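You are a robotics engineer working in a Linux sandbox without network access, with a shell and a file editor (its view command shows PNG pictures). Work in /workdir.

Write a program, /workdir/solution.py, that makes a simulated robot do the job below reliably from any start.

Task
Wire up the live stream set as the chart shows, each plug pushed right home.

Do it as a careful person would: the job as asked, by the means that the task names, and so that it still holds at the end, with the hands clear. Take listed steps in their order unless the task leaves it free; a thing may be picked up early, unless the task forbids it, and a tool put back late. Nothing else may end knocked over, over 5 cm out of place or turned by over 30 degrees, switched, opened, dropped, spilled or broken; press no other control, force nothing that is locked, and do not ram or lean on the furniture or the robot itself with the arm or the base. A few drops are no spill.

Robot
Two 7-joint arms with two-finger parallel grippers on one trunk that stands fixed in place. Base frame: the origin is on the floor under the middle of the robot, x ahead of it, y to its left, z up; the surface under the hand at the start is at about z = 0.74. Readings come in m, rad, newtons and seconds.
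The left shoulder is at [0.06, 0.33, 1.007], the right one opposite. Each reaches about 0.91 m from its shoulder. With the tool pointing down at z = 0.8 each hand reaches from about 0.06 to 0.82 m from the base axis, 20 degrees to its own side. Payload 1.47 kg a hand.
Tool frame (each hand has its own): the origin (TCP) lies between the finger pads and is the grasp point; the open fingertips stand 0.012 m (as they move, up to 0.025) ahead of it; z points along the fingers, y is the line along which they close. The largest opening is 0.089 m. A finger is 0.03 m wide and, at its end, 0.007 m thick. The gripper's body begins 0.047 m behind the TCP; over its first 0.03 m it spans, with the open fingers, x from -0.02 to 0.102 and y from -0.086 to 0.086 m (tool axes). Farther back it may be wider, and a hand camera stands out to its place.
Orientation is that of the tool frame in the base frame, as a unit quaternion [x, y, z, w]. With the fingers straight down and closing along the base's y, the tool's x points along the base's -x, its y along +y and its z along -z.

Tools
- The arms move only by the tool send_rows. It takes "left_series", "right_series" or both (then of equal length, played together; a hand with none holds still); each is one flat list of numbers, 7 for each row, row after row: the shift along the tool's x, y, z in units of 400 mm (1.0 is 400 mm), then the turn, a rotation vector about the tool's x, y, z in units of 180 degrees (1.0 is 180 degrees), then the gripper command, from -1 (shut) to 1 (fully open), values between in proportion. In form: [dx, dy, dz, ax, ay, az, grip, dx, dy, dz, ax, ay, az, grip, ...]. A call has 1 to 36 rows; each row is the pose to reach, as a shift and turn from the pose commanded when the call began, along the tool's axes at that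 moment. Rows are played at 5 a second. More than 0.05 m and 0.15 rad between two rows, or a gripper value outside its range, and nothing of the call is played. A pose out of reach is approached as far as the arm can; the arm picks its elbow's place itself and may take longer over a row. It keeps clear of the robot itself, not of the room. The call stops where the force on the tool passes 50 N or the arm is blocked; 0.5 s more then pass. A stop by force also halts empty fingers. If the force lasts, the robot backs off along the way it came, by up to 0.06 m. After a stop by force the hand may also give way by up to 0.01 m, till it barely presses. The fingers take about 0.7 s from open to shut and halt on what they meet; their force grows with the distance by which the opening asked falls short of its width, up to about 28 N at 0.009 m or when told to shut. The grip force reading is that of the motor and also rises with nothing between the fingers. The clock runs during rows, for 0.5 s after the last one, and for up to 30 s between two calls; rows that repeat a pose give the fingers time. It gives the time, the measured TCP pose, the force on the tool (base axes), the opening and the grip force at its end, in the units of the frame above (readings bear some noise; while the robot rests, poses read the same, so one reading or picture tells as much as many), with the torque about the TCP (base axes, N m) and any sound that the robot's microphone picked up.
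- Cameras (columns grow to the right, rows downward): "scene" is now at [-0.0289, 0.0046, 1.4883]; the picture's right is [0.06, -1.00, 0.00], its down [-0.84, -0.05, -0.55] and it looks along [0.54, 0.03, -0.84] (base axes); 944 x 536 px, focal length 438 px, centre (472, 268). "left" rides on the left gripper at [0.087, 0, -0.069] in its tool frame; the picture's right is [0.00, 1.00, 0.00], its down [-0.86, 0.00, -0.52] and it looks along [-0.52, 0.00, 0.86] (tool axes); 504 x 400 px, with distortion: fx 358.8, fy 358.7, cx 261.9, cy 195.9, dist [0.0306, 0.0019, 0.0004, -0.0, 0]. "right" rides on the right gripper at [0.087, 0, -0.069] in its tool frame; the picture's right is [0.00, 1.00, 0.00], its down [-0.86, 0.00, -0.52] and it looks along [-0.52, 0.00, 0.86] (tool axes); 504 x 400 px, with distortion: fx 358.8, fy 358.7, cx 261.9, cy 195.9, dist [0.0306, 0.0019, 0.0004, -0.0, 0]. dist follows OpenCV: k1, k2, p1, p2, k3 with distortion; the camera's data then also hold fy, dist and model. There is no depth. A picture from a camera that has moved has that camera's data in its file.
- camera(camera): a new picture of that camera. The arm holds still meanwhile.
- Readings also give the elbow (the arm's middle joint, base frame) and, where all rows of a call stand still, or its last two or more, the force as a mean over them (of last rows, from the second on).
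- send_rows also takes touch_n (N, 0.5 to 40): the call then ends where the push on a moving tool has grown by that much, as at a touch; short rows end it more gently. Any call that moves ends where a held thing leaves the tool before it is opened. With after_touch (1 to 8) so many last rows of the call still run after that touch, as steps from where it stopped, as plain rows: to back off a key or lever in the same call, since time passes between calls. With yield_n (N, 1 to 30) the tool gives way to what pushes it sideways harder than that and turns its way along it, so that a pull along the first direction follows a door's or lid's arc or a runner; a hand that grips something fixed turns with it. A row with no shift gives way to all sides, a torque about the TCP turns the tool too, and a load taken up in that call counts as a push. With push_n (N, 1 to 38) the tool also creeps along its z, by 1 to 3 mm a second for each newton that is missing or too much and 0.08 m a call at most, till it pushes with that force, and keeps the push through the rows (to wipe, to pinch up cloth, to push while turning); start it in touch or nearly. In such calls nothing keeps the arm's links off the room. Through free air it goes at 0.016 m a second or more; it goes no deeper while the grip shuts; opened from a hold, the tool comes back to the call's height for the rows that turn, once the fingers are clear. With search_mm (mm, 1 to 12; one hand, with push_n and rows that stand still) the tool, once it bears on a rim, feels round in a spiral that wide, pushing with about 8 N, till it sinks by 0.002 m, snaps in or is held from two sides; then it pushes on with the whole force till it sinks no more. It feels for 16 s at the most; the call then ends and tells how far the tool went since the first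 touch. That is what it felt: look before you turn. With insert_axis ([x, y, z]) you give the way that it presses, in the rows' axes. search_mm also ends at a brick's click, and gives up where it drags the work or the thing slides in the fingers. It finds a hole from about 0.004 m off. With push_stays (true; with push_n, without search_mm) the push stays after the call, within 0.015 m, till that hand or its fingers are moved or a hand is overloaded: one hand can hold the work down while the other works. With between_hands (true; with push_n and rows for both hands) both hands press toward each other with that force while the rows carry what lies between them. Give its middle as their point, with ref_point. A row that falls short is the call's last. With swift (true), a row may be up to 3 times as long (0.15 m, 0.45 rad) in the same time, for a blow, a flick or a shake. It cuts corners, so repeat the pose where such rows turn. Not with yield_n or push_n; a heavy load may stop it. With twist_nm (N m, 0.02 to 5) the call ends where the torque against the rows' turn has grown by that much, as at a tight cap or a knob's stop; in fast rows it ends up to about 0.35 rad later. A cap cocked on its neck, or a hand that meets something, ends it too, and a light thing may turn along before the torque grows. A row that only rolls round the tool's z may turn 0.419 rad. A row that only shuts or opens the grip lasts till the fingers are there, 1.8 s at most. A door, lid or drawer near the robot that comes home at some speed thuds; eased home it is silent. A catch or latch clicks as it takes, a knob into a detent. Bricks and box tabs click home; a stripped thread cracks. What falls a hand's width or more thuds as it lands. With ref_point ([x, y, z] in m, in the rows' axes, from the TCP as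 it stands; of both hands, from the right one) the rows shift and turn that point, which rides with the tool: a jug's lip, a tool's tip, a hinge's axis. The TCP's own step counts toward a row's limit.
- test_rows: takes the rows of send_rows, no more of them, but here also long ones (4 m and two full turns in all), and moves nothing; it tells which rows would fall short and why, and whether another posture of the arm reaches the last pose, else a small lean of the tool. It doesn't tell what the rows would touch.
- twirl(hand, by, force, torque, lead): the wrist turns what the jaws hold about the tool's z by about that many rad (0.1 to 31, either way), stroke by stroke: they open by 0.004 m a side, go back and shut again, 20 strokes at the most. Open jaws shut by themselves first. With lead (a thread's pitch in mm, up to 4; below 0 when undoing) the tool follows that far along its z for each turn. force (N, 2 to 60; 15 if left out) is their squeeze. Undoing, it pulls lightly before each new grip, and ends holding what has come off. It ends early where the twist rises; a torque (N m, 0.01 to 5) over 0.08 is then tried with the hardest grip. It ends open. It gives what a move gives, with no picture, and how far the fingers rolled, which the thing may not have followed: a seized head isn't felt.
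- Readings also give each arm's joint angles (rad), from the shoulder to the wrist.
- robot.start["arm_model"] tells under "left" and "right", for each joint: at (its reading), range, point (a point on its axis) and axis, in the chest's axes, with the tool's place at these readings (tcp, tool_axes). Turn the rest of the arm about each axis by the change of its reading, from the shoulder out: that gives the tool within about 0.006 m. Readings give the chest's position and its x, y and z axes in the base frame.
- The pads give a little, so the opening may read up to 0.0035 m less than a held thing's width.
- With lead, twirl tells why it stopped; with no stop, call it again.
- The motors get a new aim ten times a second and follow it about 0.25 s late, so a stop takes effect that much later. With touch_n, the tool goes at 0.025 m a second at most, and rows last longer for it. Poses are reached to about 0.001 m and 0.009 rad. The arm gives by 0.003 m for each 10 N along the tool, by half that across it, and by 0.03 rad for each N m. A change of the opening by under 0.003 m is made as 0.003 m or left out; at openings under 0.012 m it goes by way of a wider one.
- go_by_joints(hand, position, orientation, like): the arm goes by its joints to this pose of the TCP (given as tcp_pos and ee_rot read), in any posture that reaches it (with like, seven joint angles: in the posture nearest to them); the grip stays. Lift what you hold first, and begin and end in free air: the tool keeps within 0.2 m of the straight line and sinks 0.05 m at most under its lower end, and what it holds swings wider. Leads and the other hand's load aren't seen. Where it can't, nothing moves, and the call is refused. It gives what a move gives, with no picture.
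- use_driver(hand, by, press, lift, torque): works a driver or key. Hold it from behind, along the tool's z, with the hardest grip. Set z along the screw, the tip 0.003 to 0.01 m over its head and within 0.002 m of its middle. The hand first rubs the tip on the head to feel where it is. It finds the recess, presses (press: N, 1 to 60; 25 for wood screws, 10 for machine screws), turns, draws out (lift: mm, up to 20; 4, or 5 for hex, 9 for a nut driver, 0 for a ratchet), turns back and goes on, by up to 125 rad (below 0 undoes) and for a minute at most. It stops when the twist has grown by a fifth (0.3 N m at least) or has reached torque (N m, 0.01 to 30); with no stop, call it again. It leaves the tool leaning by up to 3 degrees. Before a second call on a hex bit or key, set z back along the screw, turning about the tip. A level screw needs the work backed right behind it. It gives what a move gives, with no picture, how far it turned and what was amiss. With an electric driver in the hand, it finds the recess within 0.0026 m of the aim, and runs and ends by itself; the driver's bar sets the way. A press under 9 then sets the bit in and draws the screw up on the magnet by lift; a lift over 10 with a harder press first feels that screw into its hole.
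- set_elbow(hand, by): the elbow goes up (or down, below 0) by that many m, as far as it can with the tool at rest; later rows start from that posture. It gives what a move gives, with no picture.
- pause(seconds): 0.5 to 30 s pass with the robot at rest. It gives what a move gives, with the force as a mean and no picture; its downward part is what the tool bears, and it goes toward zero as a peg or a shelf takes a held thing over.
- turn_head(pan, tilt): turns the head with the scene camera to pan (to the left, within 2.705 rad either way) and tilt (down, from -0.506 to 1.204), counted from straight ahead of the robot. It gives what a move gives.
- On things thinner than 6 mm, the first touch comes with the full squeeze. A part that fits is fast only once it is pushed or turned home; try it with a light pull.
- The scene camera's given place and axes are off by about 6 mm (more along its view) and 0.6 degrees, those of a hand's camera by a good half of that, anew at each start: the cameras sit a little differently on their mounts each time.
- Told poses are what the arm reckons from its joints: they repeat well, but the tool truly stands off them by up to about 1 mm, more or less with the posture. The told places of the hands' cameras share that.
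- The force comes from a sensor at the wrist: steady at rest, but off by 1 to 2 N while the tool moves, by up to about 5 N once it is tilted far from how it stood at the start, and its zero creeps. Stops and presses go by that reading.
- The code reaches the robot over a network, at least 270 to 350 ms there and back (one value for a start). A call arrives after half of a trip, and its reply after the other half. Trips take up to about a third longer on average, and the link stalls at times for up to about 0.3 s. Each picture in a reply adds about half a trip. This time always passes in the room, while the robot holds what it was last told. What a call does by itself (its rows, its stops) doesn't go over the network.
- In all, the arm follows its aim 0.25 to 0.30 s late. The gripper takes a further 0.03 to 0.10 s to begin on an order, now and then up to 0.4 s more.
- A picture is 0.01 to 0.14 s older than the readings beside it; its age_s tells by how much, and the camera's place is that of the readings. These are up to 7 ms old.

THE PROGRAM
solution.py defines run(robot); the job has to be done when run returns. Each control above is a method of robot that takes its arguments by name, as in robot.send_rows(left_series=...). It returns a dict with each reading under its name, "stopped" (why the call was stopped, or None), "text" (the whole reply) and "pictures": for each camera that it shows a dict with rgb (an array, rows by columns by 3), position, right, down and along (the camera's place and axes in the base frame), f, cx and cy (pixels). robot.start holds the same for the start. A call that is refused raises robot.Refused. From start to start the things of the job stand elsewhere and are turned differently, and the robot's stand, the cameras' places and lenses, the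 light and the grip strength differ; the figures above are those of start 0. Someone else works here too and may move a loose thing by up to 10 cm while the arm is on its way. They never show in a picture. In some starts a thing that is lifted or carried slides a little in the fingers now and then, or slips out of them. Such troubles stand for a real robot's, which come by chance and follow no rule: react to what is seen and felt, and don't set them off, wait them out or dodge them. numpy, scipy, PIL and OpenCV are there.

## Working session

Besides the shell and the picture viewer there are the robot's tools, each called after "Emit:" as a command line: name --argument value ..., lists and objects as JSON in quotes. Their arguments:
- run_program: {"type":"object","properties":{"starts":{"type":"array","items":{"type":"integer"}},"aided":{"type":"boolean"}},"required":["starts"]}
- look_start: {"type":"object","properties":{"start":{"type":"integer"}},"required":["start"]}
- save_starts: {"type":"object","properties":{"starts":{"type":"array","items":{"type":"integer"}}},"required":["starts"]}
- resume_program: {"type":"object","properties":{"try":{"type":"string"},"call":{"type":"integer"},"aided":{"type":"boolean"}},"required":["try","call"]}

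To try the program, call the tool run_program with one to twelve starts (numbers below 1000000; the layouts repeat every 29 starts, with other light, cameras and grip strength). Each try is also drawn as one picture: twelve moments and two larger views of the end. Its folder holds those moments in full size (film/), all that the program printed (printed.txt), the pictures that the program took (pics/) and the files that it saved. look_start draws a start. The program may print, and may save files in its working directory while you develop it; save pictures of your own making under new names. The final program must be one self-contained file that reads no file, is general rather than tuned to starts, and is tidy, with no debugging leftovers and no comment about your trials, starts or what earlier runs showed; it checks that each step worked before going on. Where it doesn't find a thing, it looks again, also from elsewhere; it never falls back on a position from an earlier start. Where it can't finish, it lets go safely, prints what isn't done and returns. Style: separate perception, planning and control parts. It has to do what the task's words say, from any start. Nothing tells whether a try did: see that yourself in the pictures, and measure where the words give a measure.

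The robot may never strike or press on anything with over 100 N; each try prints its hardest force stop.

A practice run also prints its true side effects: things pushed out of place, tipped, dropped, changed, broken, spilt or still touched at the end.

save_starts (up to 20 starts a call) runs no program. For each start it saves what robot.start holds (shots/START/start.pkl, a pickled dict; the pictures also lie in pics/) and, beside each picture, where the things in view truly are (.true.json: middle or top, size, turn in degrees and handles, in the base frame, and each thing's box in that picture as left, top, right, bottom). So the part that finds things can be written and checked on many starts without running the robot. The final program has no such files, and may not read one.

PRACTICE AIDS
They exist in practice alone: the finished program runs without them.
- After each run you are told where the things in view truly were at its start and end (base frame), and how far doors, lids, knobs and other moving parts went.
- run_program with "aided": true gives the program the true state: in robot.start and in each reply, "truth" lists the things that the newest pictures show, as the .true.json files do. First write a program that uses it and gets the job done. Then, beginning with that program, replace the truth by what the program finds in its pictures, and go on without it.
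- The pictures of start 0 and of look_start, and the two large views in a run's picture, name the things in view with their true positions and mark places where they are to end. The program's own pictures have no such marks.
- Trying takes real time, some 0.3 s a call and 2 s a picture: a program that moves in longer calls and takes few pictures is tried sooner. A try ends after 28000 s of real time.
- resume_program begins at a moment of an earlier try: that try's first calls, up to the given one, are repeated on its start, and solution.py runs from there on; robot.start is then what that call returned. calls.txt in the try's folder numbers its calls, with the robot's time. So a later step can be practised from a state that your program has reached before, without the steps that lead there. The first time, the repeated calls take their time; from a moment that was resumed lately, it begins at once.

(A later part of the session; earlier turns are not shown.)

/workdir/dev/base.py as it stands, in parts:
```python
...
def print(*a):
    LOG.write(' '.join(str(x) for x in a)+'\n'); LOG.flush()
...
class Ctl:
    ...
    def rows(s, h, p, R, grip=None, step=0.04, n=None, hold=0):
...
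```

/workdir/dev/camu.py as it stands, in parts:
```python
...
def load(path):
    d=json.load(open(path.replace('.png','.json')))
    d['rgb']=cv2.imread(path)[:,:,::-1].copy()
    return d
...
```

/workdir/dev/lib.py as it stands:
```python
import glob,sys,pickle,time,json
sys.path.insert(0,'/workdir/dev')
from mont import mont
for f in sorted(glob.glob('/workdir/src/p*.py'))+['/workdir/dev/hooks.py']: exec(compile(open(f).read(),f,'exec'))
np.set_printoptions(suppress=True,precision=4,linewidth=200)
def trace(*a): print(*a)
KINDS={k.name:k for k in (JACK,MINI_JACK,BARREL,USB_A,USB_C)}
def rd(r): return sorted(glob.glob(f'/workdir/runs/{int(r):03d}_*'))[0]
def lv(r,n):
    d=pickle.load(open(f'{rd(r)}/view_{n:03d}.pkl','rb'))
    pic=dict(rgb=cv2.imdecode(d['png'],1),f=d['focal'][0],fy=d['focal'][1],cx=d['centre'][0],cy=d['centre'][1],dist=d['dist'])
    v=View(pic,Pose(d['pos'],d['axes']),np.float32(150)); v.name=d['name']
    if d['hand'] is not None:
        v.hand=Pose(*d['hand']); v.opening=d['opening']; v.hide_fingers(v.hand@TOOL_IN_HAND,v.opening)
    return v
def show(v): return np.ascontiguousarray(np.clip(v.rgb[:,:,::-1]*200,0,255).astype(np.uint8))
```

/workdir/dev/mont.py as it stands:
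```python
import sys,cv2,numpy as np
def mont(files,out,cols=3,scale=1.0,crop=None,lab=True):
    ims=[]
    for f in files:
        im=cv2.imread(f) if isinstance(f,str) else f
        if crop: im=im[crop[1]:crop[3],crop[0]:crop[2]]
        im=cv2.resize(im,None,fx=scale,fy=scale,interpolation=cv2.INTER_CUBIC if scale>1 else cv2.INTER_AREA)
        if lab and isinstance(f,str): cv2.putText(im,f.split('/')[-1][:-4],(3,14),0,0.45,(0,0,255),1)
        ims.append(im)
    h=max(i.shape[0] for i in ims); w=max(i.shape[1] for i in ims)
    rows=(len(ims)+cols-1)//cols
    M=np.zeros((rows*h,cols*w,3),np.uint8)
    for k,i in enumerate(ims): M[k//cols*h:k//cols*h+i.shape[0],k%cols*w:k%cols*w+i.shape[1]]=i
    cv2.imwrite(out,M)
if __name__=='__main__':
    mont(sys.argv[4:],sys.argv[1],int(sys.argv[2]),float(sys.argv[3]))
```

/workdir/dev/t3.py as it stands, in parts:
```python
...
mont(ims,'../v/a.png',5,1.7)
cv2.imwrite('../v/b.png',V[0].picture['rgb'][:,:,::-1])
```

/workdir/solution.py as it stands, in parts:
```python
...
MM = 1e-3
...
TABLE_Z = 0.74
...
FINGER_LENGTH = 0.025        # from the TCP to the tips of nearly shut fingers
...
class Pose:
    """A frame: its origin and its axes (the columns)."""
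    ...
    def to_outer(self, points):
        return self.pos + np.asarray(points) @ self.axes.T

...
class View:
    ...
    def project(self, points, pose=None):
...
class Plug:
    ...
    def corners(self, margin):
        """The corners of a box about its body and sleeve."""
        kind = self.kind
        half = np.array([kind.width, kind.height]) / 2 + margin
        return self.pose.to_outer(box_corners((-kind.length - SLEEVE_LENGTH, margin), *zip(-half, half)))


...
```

View /workdir/runs/016_start0/film.png

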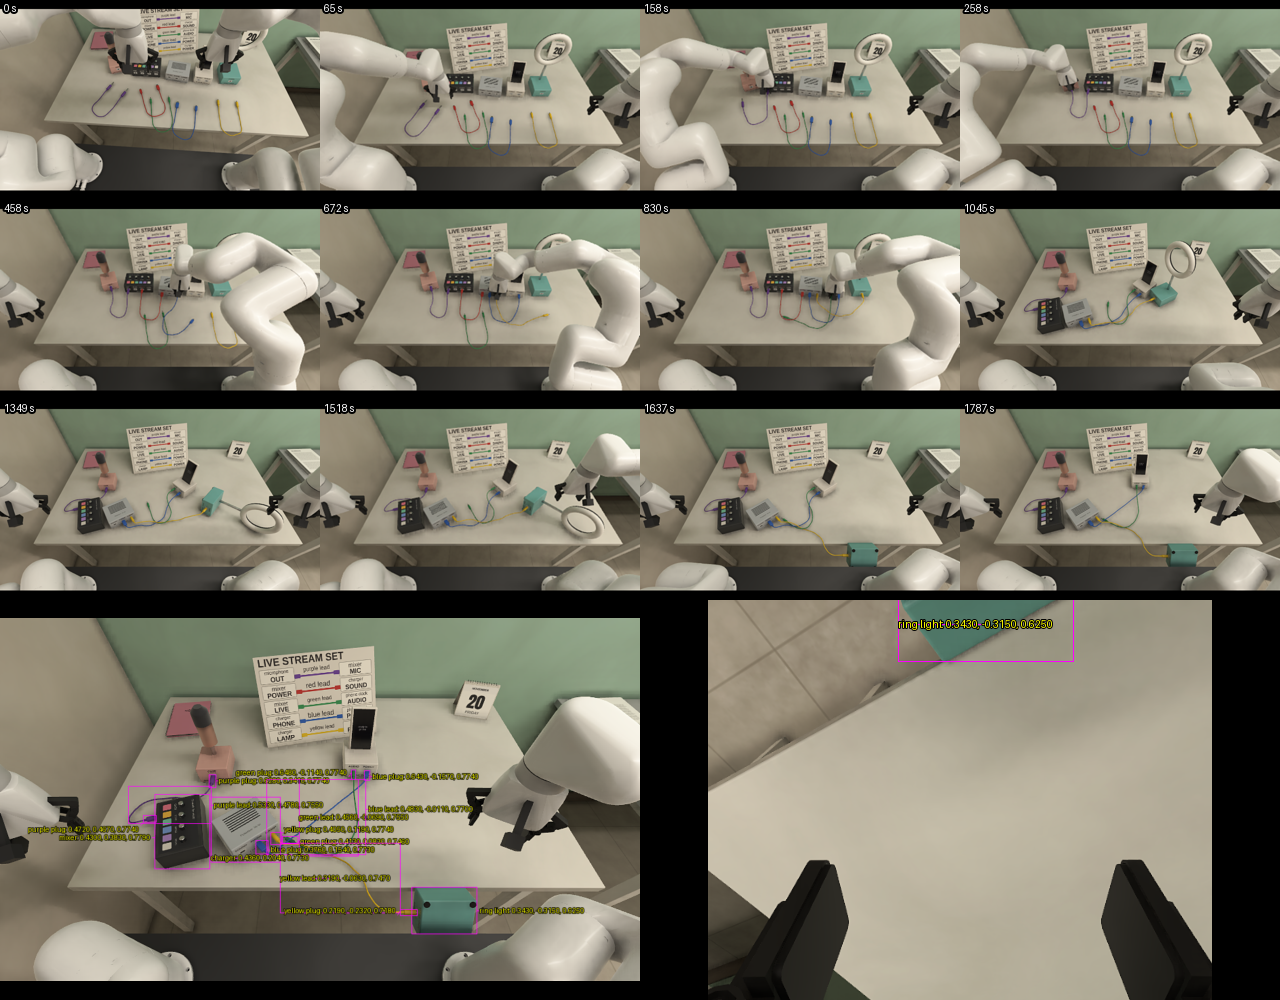

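```bash
cd /workdir/runs/016_start0 && grep -v '^      \|loose\|gap fit' log.txt | cut -c1-180 | sed -n '66,175p'
```

```text
  examined USB-C [499.1, 149.3, 744.8] 20.9 rough off [-1.1, 0.7, -0.0]
  grasp red lead to mixer POWER left firm cost 1.0 open 24.0 angles [20.9, 0.0, 0.0] hold [20.0, 0.0, -21.7] place None
  width 14.1 of 14.0 z -0.1
  held 0.59 [0.5, -0.1, -0.0] [0.0, -0.7, -0.0]
  sight (622.4, 131.9, -1.2) (622.8, 132.1, -1.3)
  held 0.56 [0.4, -0.6, -0.0] [0.0, 0.3, 0.2]
  held 0.53 [0.3, -0.4, -0.0] [0.0, 0.3, -0.1]
  touch [0.0, 0.0] depth 0.4 at [-5.6, -0.7, 0.2]
  watch 5 (622.7, 132.5, -1.2) felt 5.6 seen 5.4 snap False
  watch 5 (622.7, 132.2, -1.2) felt 5.4 seen 5.1 snap False
  watch 5 (622.7, 132.5, -1.2) felt 5.0 seen 4.7 snap False
  watch 5 (622.7, 132.5, -1.2) felt 4.5 seen 4.1 snap False
  watch 5 (622.9, 132.3, -1.2) felt 3.6 seen 3.3 snap False
  watch 5 (623.4, 132.1, -0.9) felt 2.3 seen 2.2 snap False
  watch 5 (623.9, 131.8, -0.8) felt 0.5 seen 0.6 snap True
  watch 5 (624.2, 131.6, -0.7) felt -0.1 seen -0.2 snap True
NEXT blue lead to charger PHONE
  measure USB-C 0.52 [-1.3, 0.2, 3.4] [-3.3, 2.1, 0.1]
  measure USB-A 0.67 [-0.5, -0.0, 1.3] [-0.7, 0.5, -0.1]
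  examined USB-A [413.7, -72.5, 746.4] -9.0 rough off [0.3, 0.5, -1.3]
  grasp blue lead to charger PHONE right firm cost 1.0 open 28.0 angles [-9.0, 0.0, 0.0] hold [20.0, 0.0, -20.2] place None
  width 18.0 of 18.0 z -0.2
  held 0.6 [0.5, -0.4, -0.0] [0.0, -2.1, -0.5]
  sight (591.2, -65.7, -9.0) (590.1, -65.7, -9.3)
  held 0.68 [-0.7, 0.3, -0.0] [-0.0, 0.5, 0.5]
  held 0.58 [-0.5, 0.1, -0.0] [-0.0, 0.3, 0.3]
  touch [0.0, 0.0] depth 0.4 at [-7.6, -0.0, 0.6]
  held 0.54 [0.2, 0.3, -0.0] [0.0, -0.4, 0.1]
  touch [0.0, 1.5] depth 2.1 at [-5.9, -0.2, 0.2]
  held 0.56 [0.5, 0.3, -0.0] [-0.0, -0.6, 0.4]
  touch [0.0, -1.5] depth 0.6 at [-7.4, 0.4, 0.1]
  held 0.53 [0.6, 0.1, -0.0] [0.0, -1.0, 0.1]
  touch [1.5, 0.0] depth 0.2 at [-7.8, 0.7, -1.2]
  held 0.53 [0.5, 0.2, -0.0] [0.0, 0.1, 0.4]
  touch [-1.5, 0.0] depth 2.8 at [-5.2, -0.6, 0.3]
  watch 2 (591.3, -65.6, -9.3) felt 6.3 seen 5.3 snap False
  watch 2 (590.8, -65.7, -9.3) felt 6.2 seen 5.6 snap False
  watch 2 (591.3, -66.0, -9.3) felt 5.5 seen 4.4 snap False
  watch 2 (591.0, -65.9, -9.1) felt 3.8 seen 2.7 snap False
  watch 0 None felt 1.8 seen 1.2 snap False
  watch 0 None felt 0.4 seen -0.8 snap True
NEXT blue lead to phone dock POWER
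  measure USB-C 0.62 [-0.0, 0.0, 0.0] [-1.6, 0.8, 0.2]
  examined USB-C [407.4, -192.1, 744.8] -58.8 rough off [-1.4, 0.1, -0.0]
  grasp blue lead to phone dock POWER right firm cost 1.0 open 24.0 angles [-58.8, 0.0, 0.0] hold [20.0, -0.0, -21.7] place None
  width 14.1 of 14.0 z 0.3
  held 0.51 [0.2, -0.6, -0.0] [0.0, 0.5, -0.7]
  sight (583.7, -226.3, -6.6) (583.9, -226.5, -6.7)
  held 0.6 [0.0, 0.2, -0.0] [0.0, 0.8, 0.2]
  held 0.51 [0.1, 0.4, -0.0] [0.0, -0.4, 0.3]
  touch [0.0, 0.0] depth 2.2 at [-3.8, 0.1, -0.0]
  watch 3 (584.6, -226.4, -6.4) felt 4.6 seen 4.0 snap False
  watch 3 (584.3, -226.4, -6.8) felt 4.0 seen 3.6 snap False
  watch 3 (584.3, -226.5, -7.0) felt 3.1 seen 2.6 snap False
  watch 3 (584.2, -226.5, -7.1) felt 1.7 seen 1.3 snap False
  watch 3 (584.6, -226.3, -7.6) felt 0.3 seen -0.6 snap True
NEXT yellow lead to charger LAMP
  measure barrel 0.69 [-0.1, -0.0, 0.2] [0.0, 1.8, 0.0]
  examined barrel [445.1, -309.7, 746.5] -3.0 rough off [0.9, -0.3, -0.0]
  grasp yellow lead to charger LAMP right firm cost 1.0 open 23.0 angles [-3.0, 0.0, 0.0] hold [20.0, 0.0, -20.0] place None
  width 12.8 of 13.0 z 0.1
  held 0.45 [0.6, -0.1, -0.0] [-0.0, 1.3, -0.2]
  sight (591.0, -65.9, -9.1) (589.9, -65.8, -9.0)
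  held 0.53 [0.8, -0.0, -0.0] [0.0, -0.7, 0.5]
  held 0.53 [0.4, 0.0, -0.0] [-0.0, -0.5, 0.2]
  touch [0.0, 0.0] depth 0.5 at [-9.0, 0.0, -0.4]
  held 0.53 [-0.3, 0.1, -0.0] [0.0, 0.4, 0.3]
  touch [0.0, 1.5] depth 4.4 at [-5.1, -0.2, 0.3]
  watch 2 (590.9, -66.3, -8.6) felt 6.5 seen 5.8 snap False
  watch 2 (597.5, -65.1, -12.4) felt 7.9 seen 8.0 snap False
  watch 0 None felt 6.7 seen 7.3 snap False
  watch 0 None felt 5.4 seen 5.9 snap False
  watch 0 None felt 3.3 seen 3.7 snap False
  watch 0 None felt -0.3 seen -0.2 snap True
NEXT yellow lead to ring light POWER
  measure barrel 0.68 [-0.2, -0.1, 0.6] [0.0, 3.0, 1.0]
  examined barrel [444.7, -391.7, 746.5] -75.0 rough off [-0.7, -2.3, -0.0]
  grasp yellow lead to ring light POWER right firm cost 1.0 open 23.0 angles [-75.0, 0.0, 0.0] hold [20.0, 0.0, -20.0] place None
  width 12.8 of 13.0 z 0.1
  held 0.55 [0.5, -0.4, -0.0] [-0.0, 0.8, -0.4]
  sight (588.2, -395.6, -0.1) (588.0, -395.8, -0.4)
  held 0.61 [-1.3, 0.0, -0.0] [-0.0, 0.9, -0.2]
SETBACK ['yellow lead to ring light POWER'] the plug has slid in the fingers
NEXT yellow lead to ring light POWER
  measure barrel 0.67 [-0.1, 0.0, 0.4] [-0.0, 2.2, 0.3]
  examined barrel [493.4, -393.6, 746.5] -38.8 rough off [2.6, -2.4, -0.0]
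  grasp yellow lead to ring light POWER right firm cost 1.0 open 23.0 angles [-38.8, 0.0, 0.0] hold [20.0, 0.0, -20.0] place None
  width 12.8 of 13.0 z 0.2
  held 0.52 [0.3, -0.4, -0.0] [-0.0, 0.2, -0.5]
  sight (588.0, -395.8, -0.4) (588.0, -395.6, -0.4)
  held 0.6 [-0.2, 0.6, -0.0] [-0.0, 1.0, 0.2]
  held 0.62 [0.0, 0.1, -0.0] [-0.0, 1.0, -0.0]
  touch [0.0, 0.0] depth 5.4 at [-4.1, -0.3, -0.1]
  watch 2 (590.9, -393.6, -1.8) felt 7.0 seen 7.0 snap False
  watch 2 (591.3, -393.0, -2.7) felt 6.7 seen 7.1 snap False
  watch 2 (589.1, -395.8, 0.0) felt 4.2 seen 3.5 snap False
  watch 2 (588.6, -395.9, 0.2) felt -0.8 seen -0.4 snap True
NEXT green lead to phone dock AUDIO
  measure mini jack 0.71 [0.1, -0.0, -0.4] [-0.0, 2.8, -0.1]
  examined mini jack [448.5, -24.8, 746.0] 9.2 rough off [1.5, 0.8, -0.0]
  grasp green lead to phone dock AUDIO right firm cost 1.0 open 22.0 angles [9.2, 0.0, 0.0] hold [20.0, 0.0, -20.5] place None
  width 12.1 of 12.0 z -0.1
  held 0.57 [0.2, -0.2, -0.0] [-0.0, 0.2, -0.4]
  sight (584.6, -226.3, -7.6) (583.7, -226.0, -8.0)
  held 0.6 [0.6, 0.4, -0.0] [0.0, 0.1, 0.1]
  held 0.55 [-0.2, 0.0, -0.0] [0.0, 1.0, 0.2]
  touch [0.0, 0.0] depth 5.6 at [-8.4, -0.1, -0.0]
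  watch 0 None felt 8.4 seen 8.1 snap False
  watch 0 None felt 6.5 seen 6.4 snap False
  watch 0 None felt 5.2 seen 4.5 snap False
```

```bash
cd /workdir/runs/016_start0 && n=$(grep -n 'NEXT green lead to phone dock' log.txt | head -1 | cut -d: -f1); sed -n "$((n+28)),$((n+135))p" log.txt | grep -v 'loose\|gap fit' | cut -c1-230
```

```text
      . r 821.4 [560.6, -198.5, 794.1] [-7.7, -0.1, 0.1] err [-1.2, 0.1, -0.3] 0.4 F [-0.0, -2.0, 0.4] w 12.1 [("right joints allow a turn about the tool's z of", [6.283, -1.047])]
      view 135 right
  watch 0 None felt 6.5 seen 6.4 snap False
      . r 829.5 [561.9, -198.3, 794.0] [-7.7, -0.2, 0.2] err [-2.6, 0.5, -0.4] 0.6 F [-2.2, -1.8, 0.9] w 12.1 [("right joints allow a turn about the tool's z of", [6.283, -1.047])]
      view 136 right
  watch 0 None felt 5.2 seen 4.5 snap False
      . r 837.5 [564.0, -197.2, 794.0] [-7.6, 0.1, 0.2] err [-3.5, 1.8, -0.4] 0.5 F [-3.6, -1.1, 1.4] w 12.1 [("right joints allow a turn about the tool's z of", [6.283, -0.873])]
      view 137 right
  watch 0 None felt 3.4 seen 3.3 snap False
      . r 845.5 [565.6, -196.5, 793.8] [-7.5, 0.1, -0.0] err [-4.3, 2.8, -0.5] 0.3 F [-4.0, 1.0, -0.4] w 12.1 [("right joints allow a turn about the tool's z of", [6.283, -0.873])]
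      view 138 right
  watch 0 None felt 1.9 seen 2.1 snap False
      . r 853.5 [567.7, -196.6, 793.8] [-7.5, 0.4, 0.4] err [-4.4, 3.0, -0.5] 0.8 F [-4.9, 0.2, 0.1] w 12.1 [("right joints allow a turn about the tool's z of", [6.283, -0.873])]
      view 139 right
  watch 0 None felt -0.1 seen 0.8 snap False
      . r 861.5 [569.8, -196.4, 793.7] [-7.6, 0.1, 0.2] err [-4.6, 3.5, -0.6] 0.5 F [-5.0, 0.9, 0.4] w 12.1 [("right joints allow a turn about the tool's z of", [6.283, -0.873])]
      view 140 right
  watch 2 (586.3, -222.1, -8.0) felt -0.3 seen 0.9 snap False
      . r 869.5 [571.3, -196.9, 793.6] [-7.3, 0.1, 0.5] err [-4.0, 3.2, -0.7] 0.8 F [-2.7, 1.9, -0.7] w 12.1 [("right joints allow a turn about the tool's z of", [6.283, -0.873]), ('heard', 'snap'), 'snap']
      view 141 right
  watch 0 None felt -1.8 seen -0.8 snap True
      . r 871.8 [571.1, -196.9, 793.4] [-7.5, -0.3, 0.8] err [-0.2, -0.0, -0.2] 0.6 F [2.8, 0.7, -1.6] w 12.1 [("right joints allow a turn about the tool's z of", [6.283, -0.873])]
      . r 873.6 [570.3, -196.7, 793.5] [-7.5, -0.3, 0.8] err [-1.0, 0.1, -0.1] 0.6 F [0.8, 0.2, 0.6] w 24.4 [("right joints allow a turn about the tool's z of", [6.283, -0.873])]
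      . r 875.0 [570.1, -196.6, 847.2] [-7.5, -0.3, 0.8] err [-1.2, 0.1, 0.2] 0.6 F [0.3, -0.1, 0.4] w 24.4 [("right joints allow a turn about the tool's z of", [6.283, -0.349])]
      . r 878.9 [298.4, -500.0, 978.4] [-25.2, -0.1, 0.2] err [-1.5, -0.7, -1.6] 0.3 F [0.4, -0.1, 0.1] w 24.4 [("right joints allow a turn about the tool's z of", [6.283, -1.047])]
      view 142 scene
NEXT green lead to mixer LIVE
      . l 884.4 [427.5, 75.8, 871.2] [0.1, -0.1, -0.1] err [0.5, -0.2, 0.2] 0.2 F [0.1, 0.1, 0.2] w 88.9 [("left joints allow a turn about the tool's z of", [1.222, -5.411])]
      view 143 left
      . l 886.7 [468.5, 122.0, 846.4] [0.0, -0.2, -0.1] err [0.5, 1.0, 0.4] 0.3 F [-0.4, -0.0, 0.2] w 88.9 [("left joints allow a turn about the tool's z of", [1.047, -5.585])]
      view 144 left
      . l 889.2 [468.4, 31.0, 845.4] [-0.1, -0.2, -0.1] err [0.4, 0.0, -0.6] 0.3 F [-0.3, -0.0, 0.1] w 88.9 [("left joints allow a turn about the tool's z of", [1.222, -5.236])]
      view 145 left
  measure mini jack 0.7 [-0.1, 0.1, 0.3] [-0.0, 2.1, -0.6]
  examined mini jack [431.3, 78.3, 746.0] 70.5 rough off [-1.3, -2.3, -0.0]
      . l 894.2 [436.8, 94.5, 796.7] [60.7, -0.2, -0.1] err [0.4, 0.3, 0.2] 0.3 F [-0.3, 0.4, 0.2] w 27.5 [("left joints allow a turn about the tool's z of", [2.269, -4.363])]
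      . l 897.3 [437.2, 94.5, 766.2] [60.7, -0.2, -0.1] err [0.6, -0.1, -0.3] 0.3 F [-0.1, 0.3, 0.4] w 27.5 [("left joints allow a turn about the tool's z of", [2.269, -4.189])]
      . l 899.9 [438.3, 93.7, 770.9] [60.7, -0.0, -0.2] err [0.4, -1.4, 4.4] 0.2 F [-0.2, 3.4, 10.7] w 11.7 [("left joints allow a turn about the tool's z of", [2.269, -4.189])]
  width 11.7 of 12.0 z 4.4
      . l 904.5 [542.6, 66.5, 788.6] [-0.7, 0.2, -0.0] err [0.2, -0.1, -0.4] 0.2 F [-0.4, -0.2, 0.2] w 11.7 [("left joints allow a turn about the tool's z of", [1.047, -5.236])]
      . l 907.1 [542.8, 66.0, 771.0] [-0.7, 0.2, -0.0] err [0.4, -0.6, 2.0] 0.2 F [-0.6, -0.1, 0.6] w 11.7 [('stopped', "stopped in row 7 (left hand): the force on the tool changed by as much as was asked; the commanded pose now l
      . l 908.3 [542.7, 66.0, 771.0] [-0.7, 0.2, -0.0] err [-0.1, -0.0, -0.0] 0.0 F [-0.4, -0.3, 0.3] w 11.7 [("left joints allow a turn about the tool's z of", [1.047, -5.236])]
      . l 910.2 [543.0, 66.9, 771.2] [-0.7, -0.1, 0.0] err [0.2, 0.9, 0.2] 0.3 F [-0.3, -0.3, 0.5] w 24.4 [("left joints allow a turn about the tool's z of", [1.047, -5.236])]
      . l 911.8 [542.7, 66.9, 847.1] [-0.7, -0.1, -0.1] err [-0.1, 0.9, 0.1] 0.4 F [-0.8, -0.0, -0.2] w 24.4 [("left joints allow a turn about the tool's z of", [1.047, -5.411])]
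SETBACK ['green lead to mixer LIVE'] the plug had to be laid out first
      . l 916.0 [298.8, 496.1, 976.7] [25.0, -0.3, -0.1] err [-2.7, -3.0, -3.3] 0.3 F [-1.6, -9.7, -4.9] w 25.3 [("left joints allow a turn about the tool's z of", [1.047, -6.283]), ('heard', 'pop'), 'pop']
      view 146 scene
NEXT green lead to mixer LIVE
      . l 922.2 [466.7, 77.8, 870.9] [0.1, -0.1, 0.1] err [-0.3, -0.2, -0.1] 0.2 F [-0.4, 0.0, 0.1] w 88.9 [("left joints allow a turn about the tool's z of", [1.222, -5.411]), ('heard', 'pop, thud, thud'), 'pop, thud, thud']
      view 147 left
      . l 924.8 [513.3, 126.4, 845.9] [0.1, -0.1, 0.1] err [-0.7, 0.4, -0.1] 0.2 F [-0.2, -0.1, 0.2] w 88.9 [("left joints allow a turn about the tool's z of", [1.047, -5.585])]
      view 148 left
      . l 927.3 [514.0, 36.5, 845.9] [-0.2, -0.1, 0.1] err [0.0, 0.5, -0.1] 0.3 F [-0.3, 0.2, 0.3] w 88.9 [("left joints allow a turn about the tool's z of", [1.047, -5.236])]
      view 149 left
  measure mini jack 0.67 [-0.1, 0.0, 0.4] [-0.0, 1.9, -0.5]
  examined mini jack [476.3, 80.5, 746.0] 60.5 rough off [-6.3, -2.5, -0.0]
  grasp green lead to mixer LIVE left firm cost 1.0 open 22.0 angles [60.5, 0.0, 0.0] hold [20.0, 0.0, -20.5] place None
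      . l 932.0 [473.3, 75.2, 796.3] [60.3, 0.0, 0.0] err [0.3, 0.0, -0.2] 0.2 F [-0.4, 0.2, 0.1] w 22.0 [("left joints allow a turn about the tool's z of", [2.269, -4.189])]
      . l 934.9 [473.0, 75.1, 766.2] [60.3, -0.1, -0.1] err [0.0, 0.2, -0.3] 0.2 F [-0.2, 0.3, 0.2] w 22.0 [("left joints allow a turn about the tool's z of", [2.269, -4.189])]
      . l 936.7 [472.9, 75.2, 766.2] [60.3, 0.0, 0.0] err [0.1, 0.4, -0.3] 0.2 F [-0.1, 0.3, 0.1] w 11.7 [("left joints allow a turn about the tool's z of", [2.269, -4.189])]
  width 11.7 of 12.0 z -0.3
      view 150 left
  held 0.61 [0.6, -0.2, -0.0] [-0.0, -0.5, -0.1]
      . l 941.5 [569.1, 116.3, 846.8] [-0.3, 0.3, -0.2] err [-0.5, -0.1, -0.2] 0.3 F [-0.2, -0.0, -0.0] w 11.7 [("left joints allow a turn about the tool's z of", [0.873, -5.585])]
      view 151 left
  sight (624.2, 131.6, -0.7) None
      . l 944.9 [568.4, 16.7, 847.2] [-0.7, 0.3, -0.2] err [-0.0, 0.3, 0.2] 0.3 F [-0.3, -0.1, -0.0] w 11.7 [("left joints allow a turn about the tool's z of", [1.047, -5.236])]
      view 152 left
  sight (624.2, 131.6, -0.7) None
      . l 947.1 [553.2, 17.0, 847.6] [-0.7, 0.3, -0.2] err [-0.2, 0.3, 0.5] 0.2 F [-0.1, -0.1, 0.2] w 11.7 [("left joints allow a turn about the tool's z of", [1.047, -5.236])]
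      . l 950.2 [539.3, 126.5, 789.3] [-0.7, 0.7, 0.2] err [-0.4, -0.3, 0.3] 0.3 F [-0.1, -0.1, -0.1] w 11.7 [("left joints allow a turn about the tool's z of", [1.047, -5.585])]
      . l 952.5 [540.0, 127.1, 769.1] [-0.7, 0.3, 0.2] err [0.3, 0.3, 0.1] 0.3 F [-0.5, -0.1, 0.1] w 11.7 [("left joints allow a turn about the tool's z of", [1.047, -5.411])]
      . l 953.7 [540.1, 127.0, 769.3] [-0.7, 0.3, 0.2] err [0.1, -0.1, 0.2] 0.0 F [-0.5, -0.0, -0.0] w 11.7 [("left joints allow a turn about the tool's z of", [1.047, -5.411])]
      . l 955.6 [540.1, 127.0, 769.3] [-0.7, 0.3, 0.2] err [0.1, -0.1, 0.2] 0.0 F [-0.5, -0.1, 0.2] w 23.5 [("left joints allow a turn about the tool's z of", [1.047, -5.411])]
      . l 957.2 [539.7, 127.2, 846.9] [-0.7, 0.2, 0.2] err [-0.3, 0.1, -0.1] 0.1 F [-0.2, -0.0, -0.1] w 23.5 [("left joints allow a turn about the tool's z of", [1.047, -5.585])]
SETBACK ['green lead to mixer LIVE'] the socket isn't where it was seen
      . l 961.3 [298.8, 499.3, 980.8] [25.1, -0.1, -0.0] err [-1.4, -0.1, 0.8] 0.1 F [-0.6, 0.2, 0.3] w 23.5 [("left joints allow a turn about the tool's z of", [1.047, -6.283])]
      view 153 scene
NEXT green lead to mixer LIVE
      . l 966.8 [549.2, 130.1, 870.5] [-0.1, 0.2, 0.1] err [0.2, 0.1, -0.5] 0.3 F [-0.2, -0.1, 0.2] w 88.4 [("left joints allow a turn about the tool's z of", [0.873, -5.585])]
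      view 154 left
      . l 969.1 [587.9, 174.8, 845.6] [0.1, -0.1, 0.1] err [-0.1, 0.8, -0.4] 0.2 F [-0.5, 0.0, 0.3] w 88.4 [("left joints allow a turn about the tool's z of", [0.873, -5.76])]
      view 155 left
      . l 971.6 [588.0, 84.2, 846.1] [0.1, -0.1, 0.1] err [0.0, 0.2, 0.1] 0.2 F [-0.3, 0.0, 0.0] w 88.4 [("left joints allow a turn about the tool's z of", [0.873, -5.411])]
      view 156 left
  measure mini jack 0.69 [0.2, -0.0, -0.9] [-0.0, 1.3, -0.1]
  examined mini jack [551.4, 129.1, 746.0] 19.9 rough off [0.6, 0.9, 0.0]
  grasp green lead to mixer LIVE left firm cost 1.0 open 22.0 angles [19.9, 0.0, 0.0] hold [20.0, -0.0, -20.5] place None
      . l 975.3 [545.2, 126.8, 796.5] [19.7, -0.0, 0.1] err [-0.2, -0.1, 0.0] 0.3 F [-0.5, 0.1, 0.2] w 21.6 [("left joints allow a turn about the tool's z of", [1.396, -5.236])]
      . l 978.3 [545.6, 126.9, 766.3] [19.7, -0.0, 0.1] err [0.2, -0.1, -0.2] 0.3 F [-0.2, 0.1, 0.2] w 21.6 [("left joints allow a turn about the tool's z of", [1.396, -5.061])]
      . l 980.2 [545.5, 126.8, 766.3] [20.2, 0.1, 0.1] err [0.0, -0.2, -0.2] 0.3 F [-0.3, -0.1, 0.3] w 11.7 [("left joints allow a turn about the tool's z of", [1.396, -5.061])]
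  width 11.7 of 12.0 z -0.2
      view 157 left
  held 0.58 [0.3, -0.0, -0.0] [-0.0, -0.2, -0.1]
      . l 983.8 [570.1, 116.2, 846.8] [-0.3, 0.3, -0.1] err [0.2, -0.1, -0.2] 0.3 F [-0.4, -0.2, -0.2] w 11.7 [("left joints allow a turn about the tool's z of", [0.873, -5.585])]
      view 158 left
  sight (624.2, 131.6, -0.7) None
```

```bash
cd /workdir/dev && ls -l --time-style=full-iso ../runs/016_start0/view_001.pkl ../runs/016_start0/view_146.pkl ../runs/016_start0/log.txt ../solution.py | cut -c30-; grep -n 'grasp green lead to mixer' ../runs/016_start0/log.txt | head -2; du -sh ../runs/016_start0; df -h /workdir | tail -1
cat > vg.py <<'E'
from lib import *
def grasp_pics(r,n):
    g=pickle.load(open(f'{rd(r)}/grasp_{n:03d}.pkl','rb')); hand=Pose(*g['hand']); ims=[]
    plug=Plug(g['lead'],KINDS[g['kind']],Pose(*g['plug']))
    for k in (n-2,n-1,n):
        v=lv(r,k); im=show(v)
        for side in (1,-1):
            q=hand.to_outer(np.array([[-15,0,0],[15,0,0],[15,7,0],[-15,7,0]])*MM*[1,side,1]+[0,side*g['opening']/2,-FINGER_LENGTH])
            cv2.polylines(im,[v.project(q).round().astype(np.int32)],True,(0,0,0),1)
        c=v.project(plug.middle).astype(int); im=np.pad(im,((150,150),(150,150),(0,0)))[c[1]+30:c[1]+270,c[0]+30:c[0]+270]
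        ims.append(cv2.resize(im[::-1,::-1],(400,400)))
    m=np.full((400,400,3),255,np.uint8); P=lambda p:((plug.middle-p)[...,[1,0]]*4000+200).astype(np.int32)
    for c in g['cords']:
        h=(c[2]-TABLE_Z)/0.03; x,y=P(c); m[max(y-2,0):y+2,max(x-2,0):x+2]=(255*max(1-h,0),0,255*min(h,1))
    cv2.polylines(m,[cv2.convexHull(P(plug.corners(0)))],True,(0,160,0),1)
    for side in (1,-1):
        q=hand.to_outer(np.array([[-15,0,0],[15,0,0],[15,7,0],[-15,7,0]])*MM*[1,side,1]+[0,side*g['opening']/2,-FINGER_LENGTH]); cv2.polylines(m,[P(q)],True,(0,0,0),1)
    return ims+[m]
if __name__=='__main__':
    r=sys.argv[1]; mont(sum([grasp_pics(r,int(n)) for n in sys.argv[2:]],[]),'../v/a.png',4,0.85)
E
cat > vv.py <<'E'
from lib import *
r=sys.argv[1]; ims=[]
for n in sys.argv[2:]:
    v=lv(r,int(n)); im=show(v); im=np.ascontiguousarray(im[130:410,220:724] if v.name=='scene' else im[::-1,::-1]); cv2.putText(im,n,(5,20),0,0.7,(0,0,255),2); ims.append(im)
mont(ims,'../v/b.png',min(3,len(ims)),1.0)
E
python3 vg.py 16 145; python3 vv.py 16 142 146 143
```

```text
89 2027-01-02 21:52:13.999894557 +0000 ../runs/016_start0/log.txt
36 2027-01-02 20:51:06.344876182 +0000 ../runs/016_start0/view_001.pkl
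60 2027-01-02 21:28:52.630479005 +0000 ../runs/016_start0/view_146.pkl
80 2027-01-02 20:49:59.140964084 +0000 ../solution.py
633:  grasp green lead to mixer LIVE left loose cost 40.1 open 27.5 angles [60.5, 0.0, 0.0] hold [-3.0, 0.0, -20.5] place [539.4, 66.6, 746.0]
656:  grasp green lead to mixer LIVE left firm cost 1.0 open 22.0 angles [60.5, 0.0, 0.0] hold [20.0, 0.0, -20.5] place None
170M	../runs/016_start0
/dev/vda        252G  2.2G   80G   3% /
```

View /workdir/v/a.png

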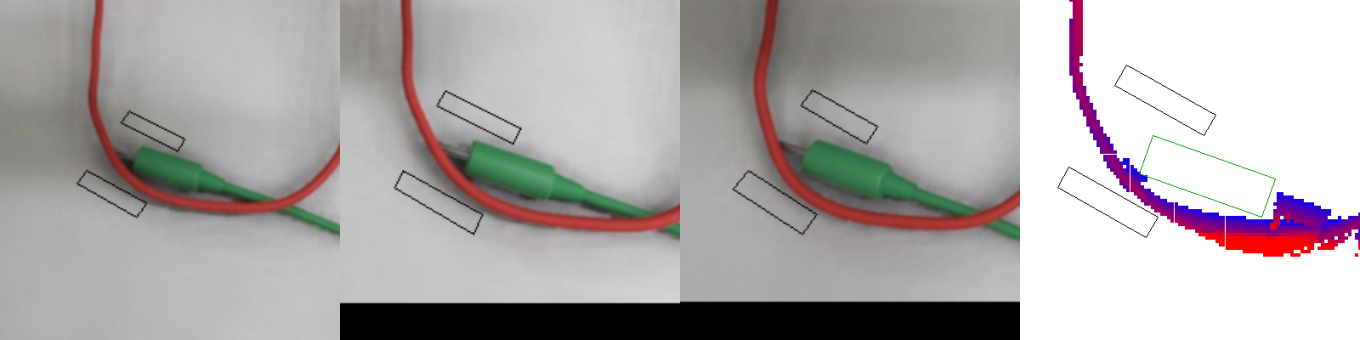

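View /workdir/v/b.png

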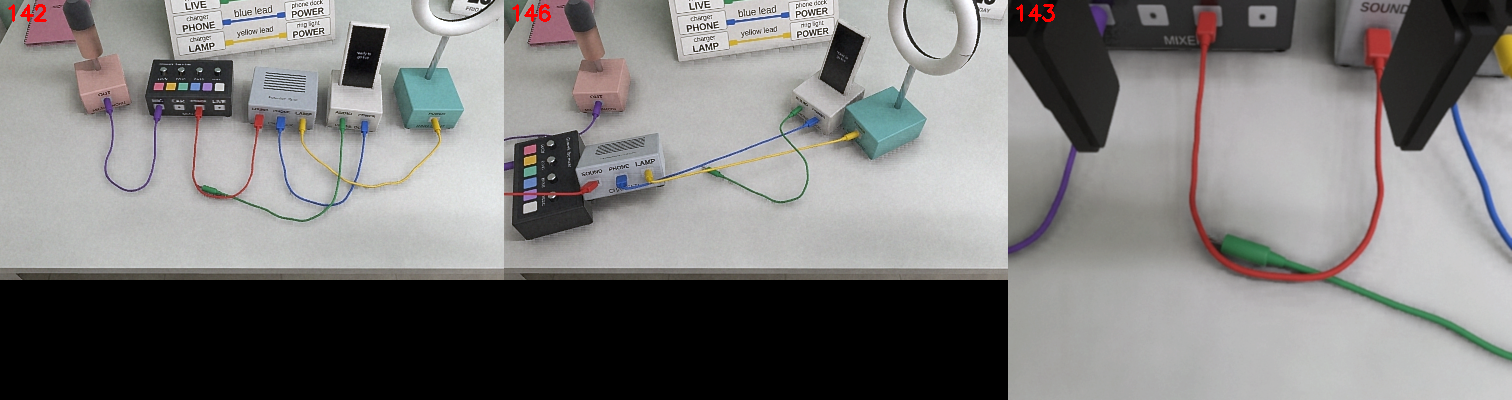

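```bash
cd /workdir/runs/016_start0 && python3 - <<'E'
import os,re
t=0;rows=[]
for l in open('log.txt'):
    m=re.match(r'      \. [lr] ([\d.]+)',l)
    if m: t=float(m[1])
    m=re.match(r'      view (\d+) (\w+)',l)
    if m: rows.append((int(m[1]),m[2],t,os.path.getmtime('view_%03d.pkl'%int(m[1]))))
for a,b in list(zip(rows,rows[1:]))[:60]+list(zip(rows,rows[1:]))[120:150]: print(b[0],b[1][0],'sim %.0f +%.1f real +%.1f'%(b[2],b[2]-a[2],b[3]-a[3]),end=' | ')
E
nproc; uptime
```

```text
2 l sim 31 +7.8 real +10.1 | 3 l sim 34 +3.2 real +3.4 | 4 r sim 44 +9.5 real +9.3 | 5 r sim 47 +3.1 real +4.2 | 6 r sim 50 +3.1 real +3.6 | 7 s sim 54 +3.7 real +4.8 | 8 l sim 60 +6.6 real +9.1 | 9 l sim 63 +2.6 real +2.9 | 10 l sim 65 +2.4 real +3.1 | 11 l sim 74 +8.8 real +10.4 | 12 l sim 78 +4.4 real +11.2 | 13 l sim 82 +3.4 real +8.8 | 14 l sim 85 +3.1 real +9.9 | 15 l sim 93 +8.1 real +28.7 | 16 l sim 101 +8.0 real +29.3 | 17 l sim 109 +8.0 real +26.9 | 18 l sim 117 +8.0 real +28.5 | 19 l sim 125 +7.9 real +26.9 | 20 l sim 133 +8.1 real +25.9 | 21 l sim 141 +8.0 real +19.6 | 22 l sim 149 +8.0 real +28.0 | 23 l sim 154 +4.7 real +16.1 | 24 s sim 163 +9.8 real +12.8 | 25 l sim 170 +6.9 real +9.1 | 26 l sim 173 +2.4 real +2.6 | 27 l sim 175 +2.5 real +2.5 | 28 l sim 184 +8.8 real +10.3 | 29 l sim 188 +3.6 real +10.8 | 30 l sim 191 +3.5 real +9.5 | 31 l sim 194 +3.3 real +9.1 | 32 l sim 202 +8.0 real +28.5 | 33 l sim 210 +8.1 real +26.9 | 34 l sim 218 +7.9 real +29.0 | 35 l sim 226 +8.0 real +27.7 | 36 l sim 234 +8.0 real +29.3 | 37 l sim 242 +8.0 real +26.6 | 38 l sim 250 +8.0 real +25.1 | 39 l sim 258 +8.0 real +27.4 | 40 s sim 269 +10.6 real +11.2 | 41 l sim 276 +7.4 real +8.1 | 42 l sim 279 +2.4 real +2.2 | 43 l sim 281 +2.5 real +2.2 | 44 l sim 290 +8.9 real +7.7 | 45 l sim 294 +3.8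 real +9.9 | 46 l sim 297 +3.4 real +8.7 | 47 l sim 300 +2.5 real +5.6 | 48 l sim 308 +8.0 real +22.4 | 49 l sim 316 +8.1 real +21.3 | 50 l sim 324 +8.0 real +21.8 | 51 l sim 332 +8.0 real +27.3 | 52 s sim 342 +10.1 real +12.5 | 53 l sim 348 +6.4 real +8.2 | 54 l sim 351 +2.3 real +2.6 | 55 l sim 353 +2.5 real +2.7 | 56 l sim 362 +8.5 real +9.3 | 57 l sim 366 +4.5 real +15.0 | 58 l sim 370 +3.3 real +10.1 | 59 l sim 372 +2.3 real +6.7 | 60 l sim 380 +8.0 real +29.3 | 61 l sim 388 +8.1 real +28.9 | 122 r sim 748 +3.4 real +11.5 | 123 r sim 750 +2.6 real +10.9 | 124 r sim 758 +8.0 real +27.3 | 125 r sim 766 +8.0 real +25.9 | 126 r sim 774 +8.0 real +27.2 | 127 s sim 783 +8.9 real +9.5 | 128 r sim 789 +5.7 real +4.8 | 129 r sim 791 +2.4 real +2.3 | 130 r sim 794 +2.5 real +2.4 | 131 r sim 802 +8.0 real +10.1 | 132 r sim 807 +5.5 real +17.2 | 133 r sim 811 +3.4 real +8.9 | 134 r sim 813 +2.6 real +8.9 | 135 r sim 821 +8.0 real +23.2 | 136 r sim 830 +8.1 real +30.5 | 137 r sim 838 +8.0 real +31.6 | 138 r sim 846 +8.0 real +31.8 | 139 r sim 854 +8.0 real +28.5 | 140 r sim 862 +8.0 real +34.2 | 141 r sim 870 +8.0 real +28.9 | 142 s sim 879 +9.4 real +9.7 | 143 l sim 884 +5.5 real +4.9 | 144 l sim 887 +2.3 real +2.3 | 145 l sim 889 +2.5 real +2.2 | 146 s sim 916 +26.8 real +109.5 | 147 l sim 922 +6.2 real +11.7 | 148 l sim 925 +2.6 real +2.3 | 149 l sim 927 +2.5 real +2.3 | 150 l sim 937 +9.4 real +9.0 | 151 l sim 942 +4.8 real +19.8 | 2
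 21:54:51 up 11:05,  0 users,  load average: 0.28, 0.22, 0.12
```

```bash
cd /workdir/runs/016_start0 && sed -i 's/\[("\(left\|right\) joints allow a turn about the tool.s z of", \[[-0-9., ]*\])\]//; s/("\(left\|right\) joints allow a turn about the tool.s z of", \[[-0-9., ]*\])//' log.txt; awk '/touch \[/{p=1; print prev} /view .* scene/{p=0} {prev=$0} p&&!/view|gap fit|held/' log.txt | cut -c1-260 | sed -n '1,24p;48,82p'
```

```text
      . l 84.8 [586.9, 196.9, 792.0] [-0.3, -0.9, -0.1] err [-12.5, -0.1, -0.2] 0.1 F [2.7, -0.8, -1.1] w 14.7 [('stopped', "stopped in row 10 (left hand): the force on the tool changed by as much as was asked; the commanded pose now lies on the row's line, as
  touch [0.0, 0.0] depth 17.5 at [-12.5, -0.2, -0.4]
  watch 6 (619.1, 130.4, -0.5) felt 12.8 seen 13.0 snap False
      . l 92.9 [587.8, 197.3, 791.7] [-0.5, -0.7, 0.2] err [-2.1, 0.4, -0.3] 0.4 F [-2.8, -3.3, -1.7] w 14.7 
  watch 6 (619.0, 130.9, -0.7) felt 12.1 seen 12.3 snap False
      . l 100.9 [589.5, 199.0, 792.2] [-0.2, -0.5, 0.2] err [-2.1, 2.1, 0.2] 0.6 F [-2.0, -0.0, -2.6] w 14.7 
  watch 6 (619.0, 132.9, -1.2) felt 11.2 seen 11.3 snap False
      . l 108.9 [590.6, 198.1, 792.0] [-0.2, -0.3, 0.0] err [-3.0, 1.2, 0.1] 0.6 F [-3.6, 2.3, -1.7] w 14.7 
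  watch 6 (619.3, 132.4, -0.9) felt 10.1 seen 10.7 snap False
      . l 116.9 [592.4, 198.2, 792.2] [-0.2, -0.5, 0.0] err [-2.8, 1.4, 0.2] 0.5 F [-2.7, 1.5, -2.1] w 14.7 
  watch 6 (620.2, 132.2, -1.0) felt 9.2 seen 9.6 snap False
      . l 124.8 [594.5, 197.9, 792.0] [-0.3, -0.6, -0.1] err [-2.8, 1.1, 0.1] 0.3 F [-3.3, 1.9, -1.7] w 14.7 
  watch 6 (620.5, 132.1, -0.9) felt 7.2 seen 7.4 snap False
      . l 132.9 [597.5, 198.1, 792.0] [-0.3, -0.3, -0.1] err [-3.0, 1.3, 0.1] 0.6 F [-4.8, 2.3, -1.4] w 14.7 
  watch 6 (620.9, 132.1, -1.0) felt 4.8 seen 5.2 snap False
      . l 140.9 [600.6, 198.0, 792.1] [-0.3, -0.3, -0.1] err [-3.1, 1.2, 0.2] 0.6 F [-5.3, 2.7, -1.2] w 14.7 
  watch 6 (621.9, 131.9, -1.1) felt 2.8 seen 2.9 snap False
      . l 148.9 [603.8, 198.3, 792.3] [-0.5, -0.5, -0.1] err [-3.1, 1.6, 0.4] 0.5 F [-5.3, 2.8, -0.7] w 14.7 [, ('heard', 'snap'), 'snap']
  watch 6 (622.1, 132.3, -1.1) felt -0.2 seen 0.2 snap True
      . l 153.6 [604.3, 198.3, 792.2] [-0.2, -0.3, 0.0] err [-4.3, 1.6, 0.3] 0.6 F [-7.8, 3.5, 0.7] w 14.7 
  watch 6 (622.4, 131.9, -1.2) felt -0.3 seen -0.1 snap True
      . l 155.8 [604.3, 198.4, 792.2] [-0.5, -0.3, -0.2] err [-0.0, 0.1, 0.0] 0.3 F [2.5, -0.9, -4.1] w 14.7 
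      . l 158.1 [604.3, 198.3, 792.1] [-0.3, -0.3, -0.1] err [-0.0, -0.0, -0.1] 0.2 F [-0.2, -0.0, 0.0] w 26.4 
      . l 159.5 [602.7, 199.2, 847.4] [-0.3, -0.3, -0.2] err [-1.6, 0.9, 0.4] 0.3 F [-0.2, 0.1, -0.3] w 26.4 
      . l 269.0 [297.8, 498.8, 981.0] [25.5, -0.0, 0.1] err [-2.5, -0.2, 1.0] 0.6 F [0.1, -0.3, -0.1] w 26.4 
      . l 299.9 [573.8, -16.4, 796.3] [-9.1, 1.4, 0.0] err [-3.7, -0.8, -0.0] 0.2 F [1.9, -1.1, -0.7] w 18.0 [('stopped', "stopped in row 5 (left hand): the force on the tool changed by as much as was asked; the commanded pose now lies on the row's line, as fa
  touch [0.0, 0.0] depth 4.3 at [-3.7, -0.8, 0.1]
  watch 6 (591.1, -65.6, -9.0) felt 4.0 seen 4.1 snap False
      . l 307.9 [574.0, -16.1, 796.2] [-9.1, 1.3, 0.1] err [-1.3, 0.3, -0.1] 0.2 F [-2.9, -0.4, 0.2] w 18.0 
  watch 6 (591.1, -65.9, -9.0) felt 3.8 seen 3.9 snap False
      . l 316.0 [575.2, -16.4, 796.3] [-8.9, 1.3, 0.2] err [-1.3, 0.2, -0.0] 0.3 F [-3.2, -0.4, -0.3] w 18.0 
  watch 6 (591.0, -65.4, -9.0) felt 2.4 seen 3.0 snap False
      . l 324.0 [576.9, -16.4, 796.4] [-9.1, 1.7, 0.1] err [-1.5, 0.5, 0.1] 0.4 F [-3.7, -0.2, 0.9] w 18.0 
  watch 5 (591.0, -65.7, -9.1) felt 1.1 seen 1.4 snap False
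      . l 332.0 [579.0, -16.8, 796.2] [-8.6, 1.6, 0.1] err [-2.0, 0.4, -0.2] 0.5 F [-6.2, 0.3, 1.0] w 18.0 [, ('heard', 'snap'), 'snap']
  watch 5 (591.2, -65.7, -9.0) felt -1.0 seen -0.8 snap True
      . l 334.0 [578.9, -16.7, 796.2] [-8.7, 1.4, 0.0] err [-0.1, 0.1, -0.0] 0.3 F [-0.3, -2.5, -1.2] w 18.0 
      . l 336.0 [578.9, -15.8, 796.2] [-8.1, 1.9, -0.1] err [-0.2, 1.0, -0.0] 0.6 F [-0.1, -0.0, -0.1] w 29.9 
      . l 337.4 [578.5, -15.6, 846.8] [-8.1, 1.9, -0.1] err [-0.7, 1.1, -0.2] 0.6 F [-0.1, 0.3, -0.3] w 29.9 
      . l 342.1 [298.1, 500.0, 980.2] [25.1, -0.2, 0.1] err [-1.7, 0.8, 0.2] 0.3 F [-0.0, 0.2, -0.1] w 29.9 
      . l 371.9 [596.5, 109.9, 796.1] [-1.0, 0.8, 0.1] err [-5.5, -0.8, 0.2] 0.3 F [-1.1, 0.1, -0.3] w 14.1 [('stopped', "stopped in row 4 (left hand): the force on the tool changed by as much as was asked; the commanded pose now lies on the row's line, as far
  touch [0.0, 0.0] depth 0.4 at [-5.6, -0.7, 0.2]
  watch 5 (622.7, 132.5, -1.2) felt 5.6 seen 5.4 snap False
      . l 379.9 [596.6, 110.1, 796.1] [-1.1, 0.8, -0.1] err [-1.4, 0.2, -0.0] 0.3 F [-5.9, 0.6, 0.9] w 14.1 
  watch 5 (622.7, 132.2, -1.2) felt 5.4 seen 5.1 snap False
      . l 388.0 [597.1, 110.4, 796.1] [-1.4, 0.9, -0.0] err [-2.2, 0.5, -0.0] 0.4 F [-7.9, 1.5, 2.0] w 14.1 
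  watch 5 (622.7, 132.5, -1.2) felt 5.0 seen 4.7 snap False
      . l 396.0 [597.6, 110.5, 795.9] [-1.4, 0.9, 0.3] err [-3.1, 0.6, -0.2] 0.4 F [-8.6, 1.8, 2.1] w 14.1 
  watch 5 (622.7, 132.5, -1.2) felt 4.5 seen 4.1 snap False
      . l 404.0 [598.8, 110.4, 796.0] [-1.0, 1.1, 0.2] err [-3.5, 0.5, -0.1] 0.4 F [-10.3, 2.2, 3.5] w 14.1 
  watch 5 (622.9, 132.3, -1.2) felt 3.6 seen 3.3 snap False
      . l 412.0 [600.5, 110.2, 795.9] [-1.4, 0.8, 0.3] err [-3.5, 0.4, -0.2] 0.4 F [-9.5, 1.6, 2.5] w 14.1 
  watch 5 (623.4, 132.1, -0.9) felt 2.3 seen 2.2 snap False
      . l 420.1 [603.1, 110.3, 796.0] [-1.4, 1.0, 0.1] err [-3.0, 0.5, -0.1] 0.4 F [-10.1, 1.7, 2.2] w 14.1 [, ('heard', 'snap'), 'snap']
  watch 5 (623.9, 131.8, -0.8) felt 0.5 seen 0.6 snap True
      . l 424.9 [604.1, 110.1, 796.0] [-1.1, 1.3, 0.3] err [-4.1, 0.3, -0.1] 0.5 F [-11.9, 1.8, 2.8] w 14.1 
  watch 5 (624.2, 131.6, -0.7) felt -0.1 seen -0.2 snap True
      . l 427.1 [604.1, 110.2, 796.0] [-1.3, 1.1, 0.1] err [-0.0, 0.1, -0.0] 0.3 F [-3.7, -1.4, 0.0] w 14.1 
      . l 428.9 [603.7, 111.0, 796.1] [-1.3, 1.1, 0.1] err [-0.4, 0.9, 0.1] 0.3 F [-0.3, -0.2, -0.0] w 26.0 
```

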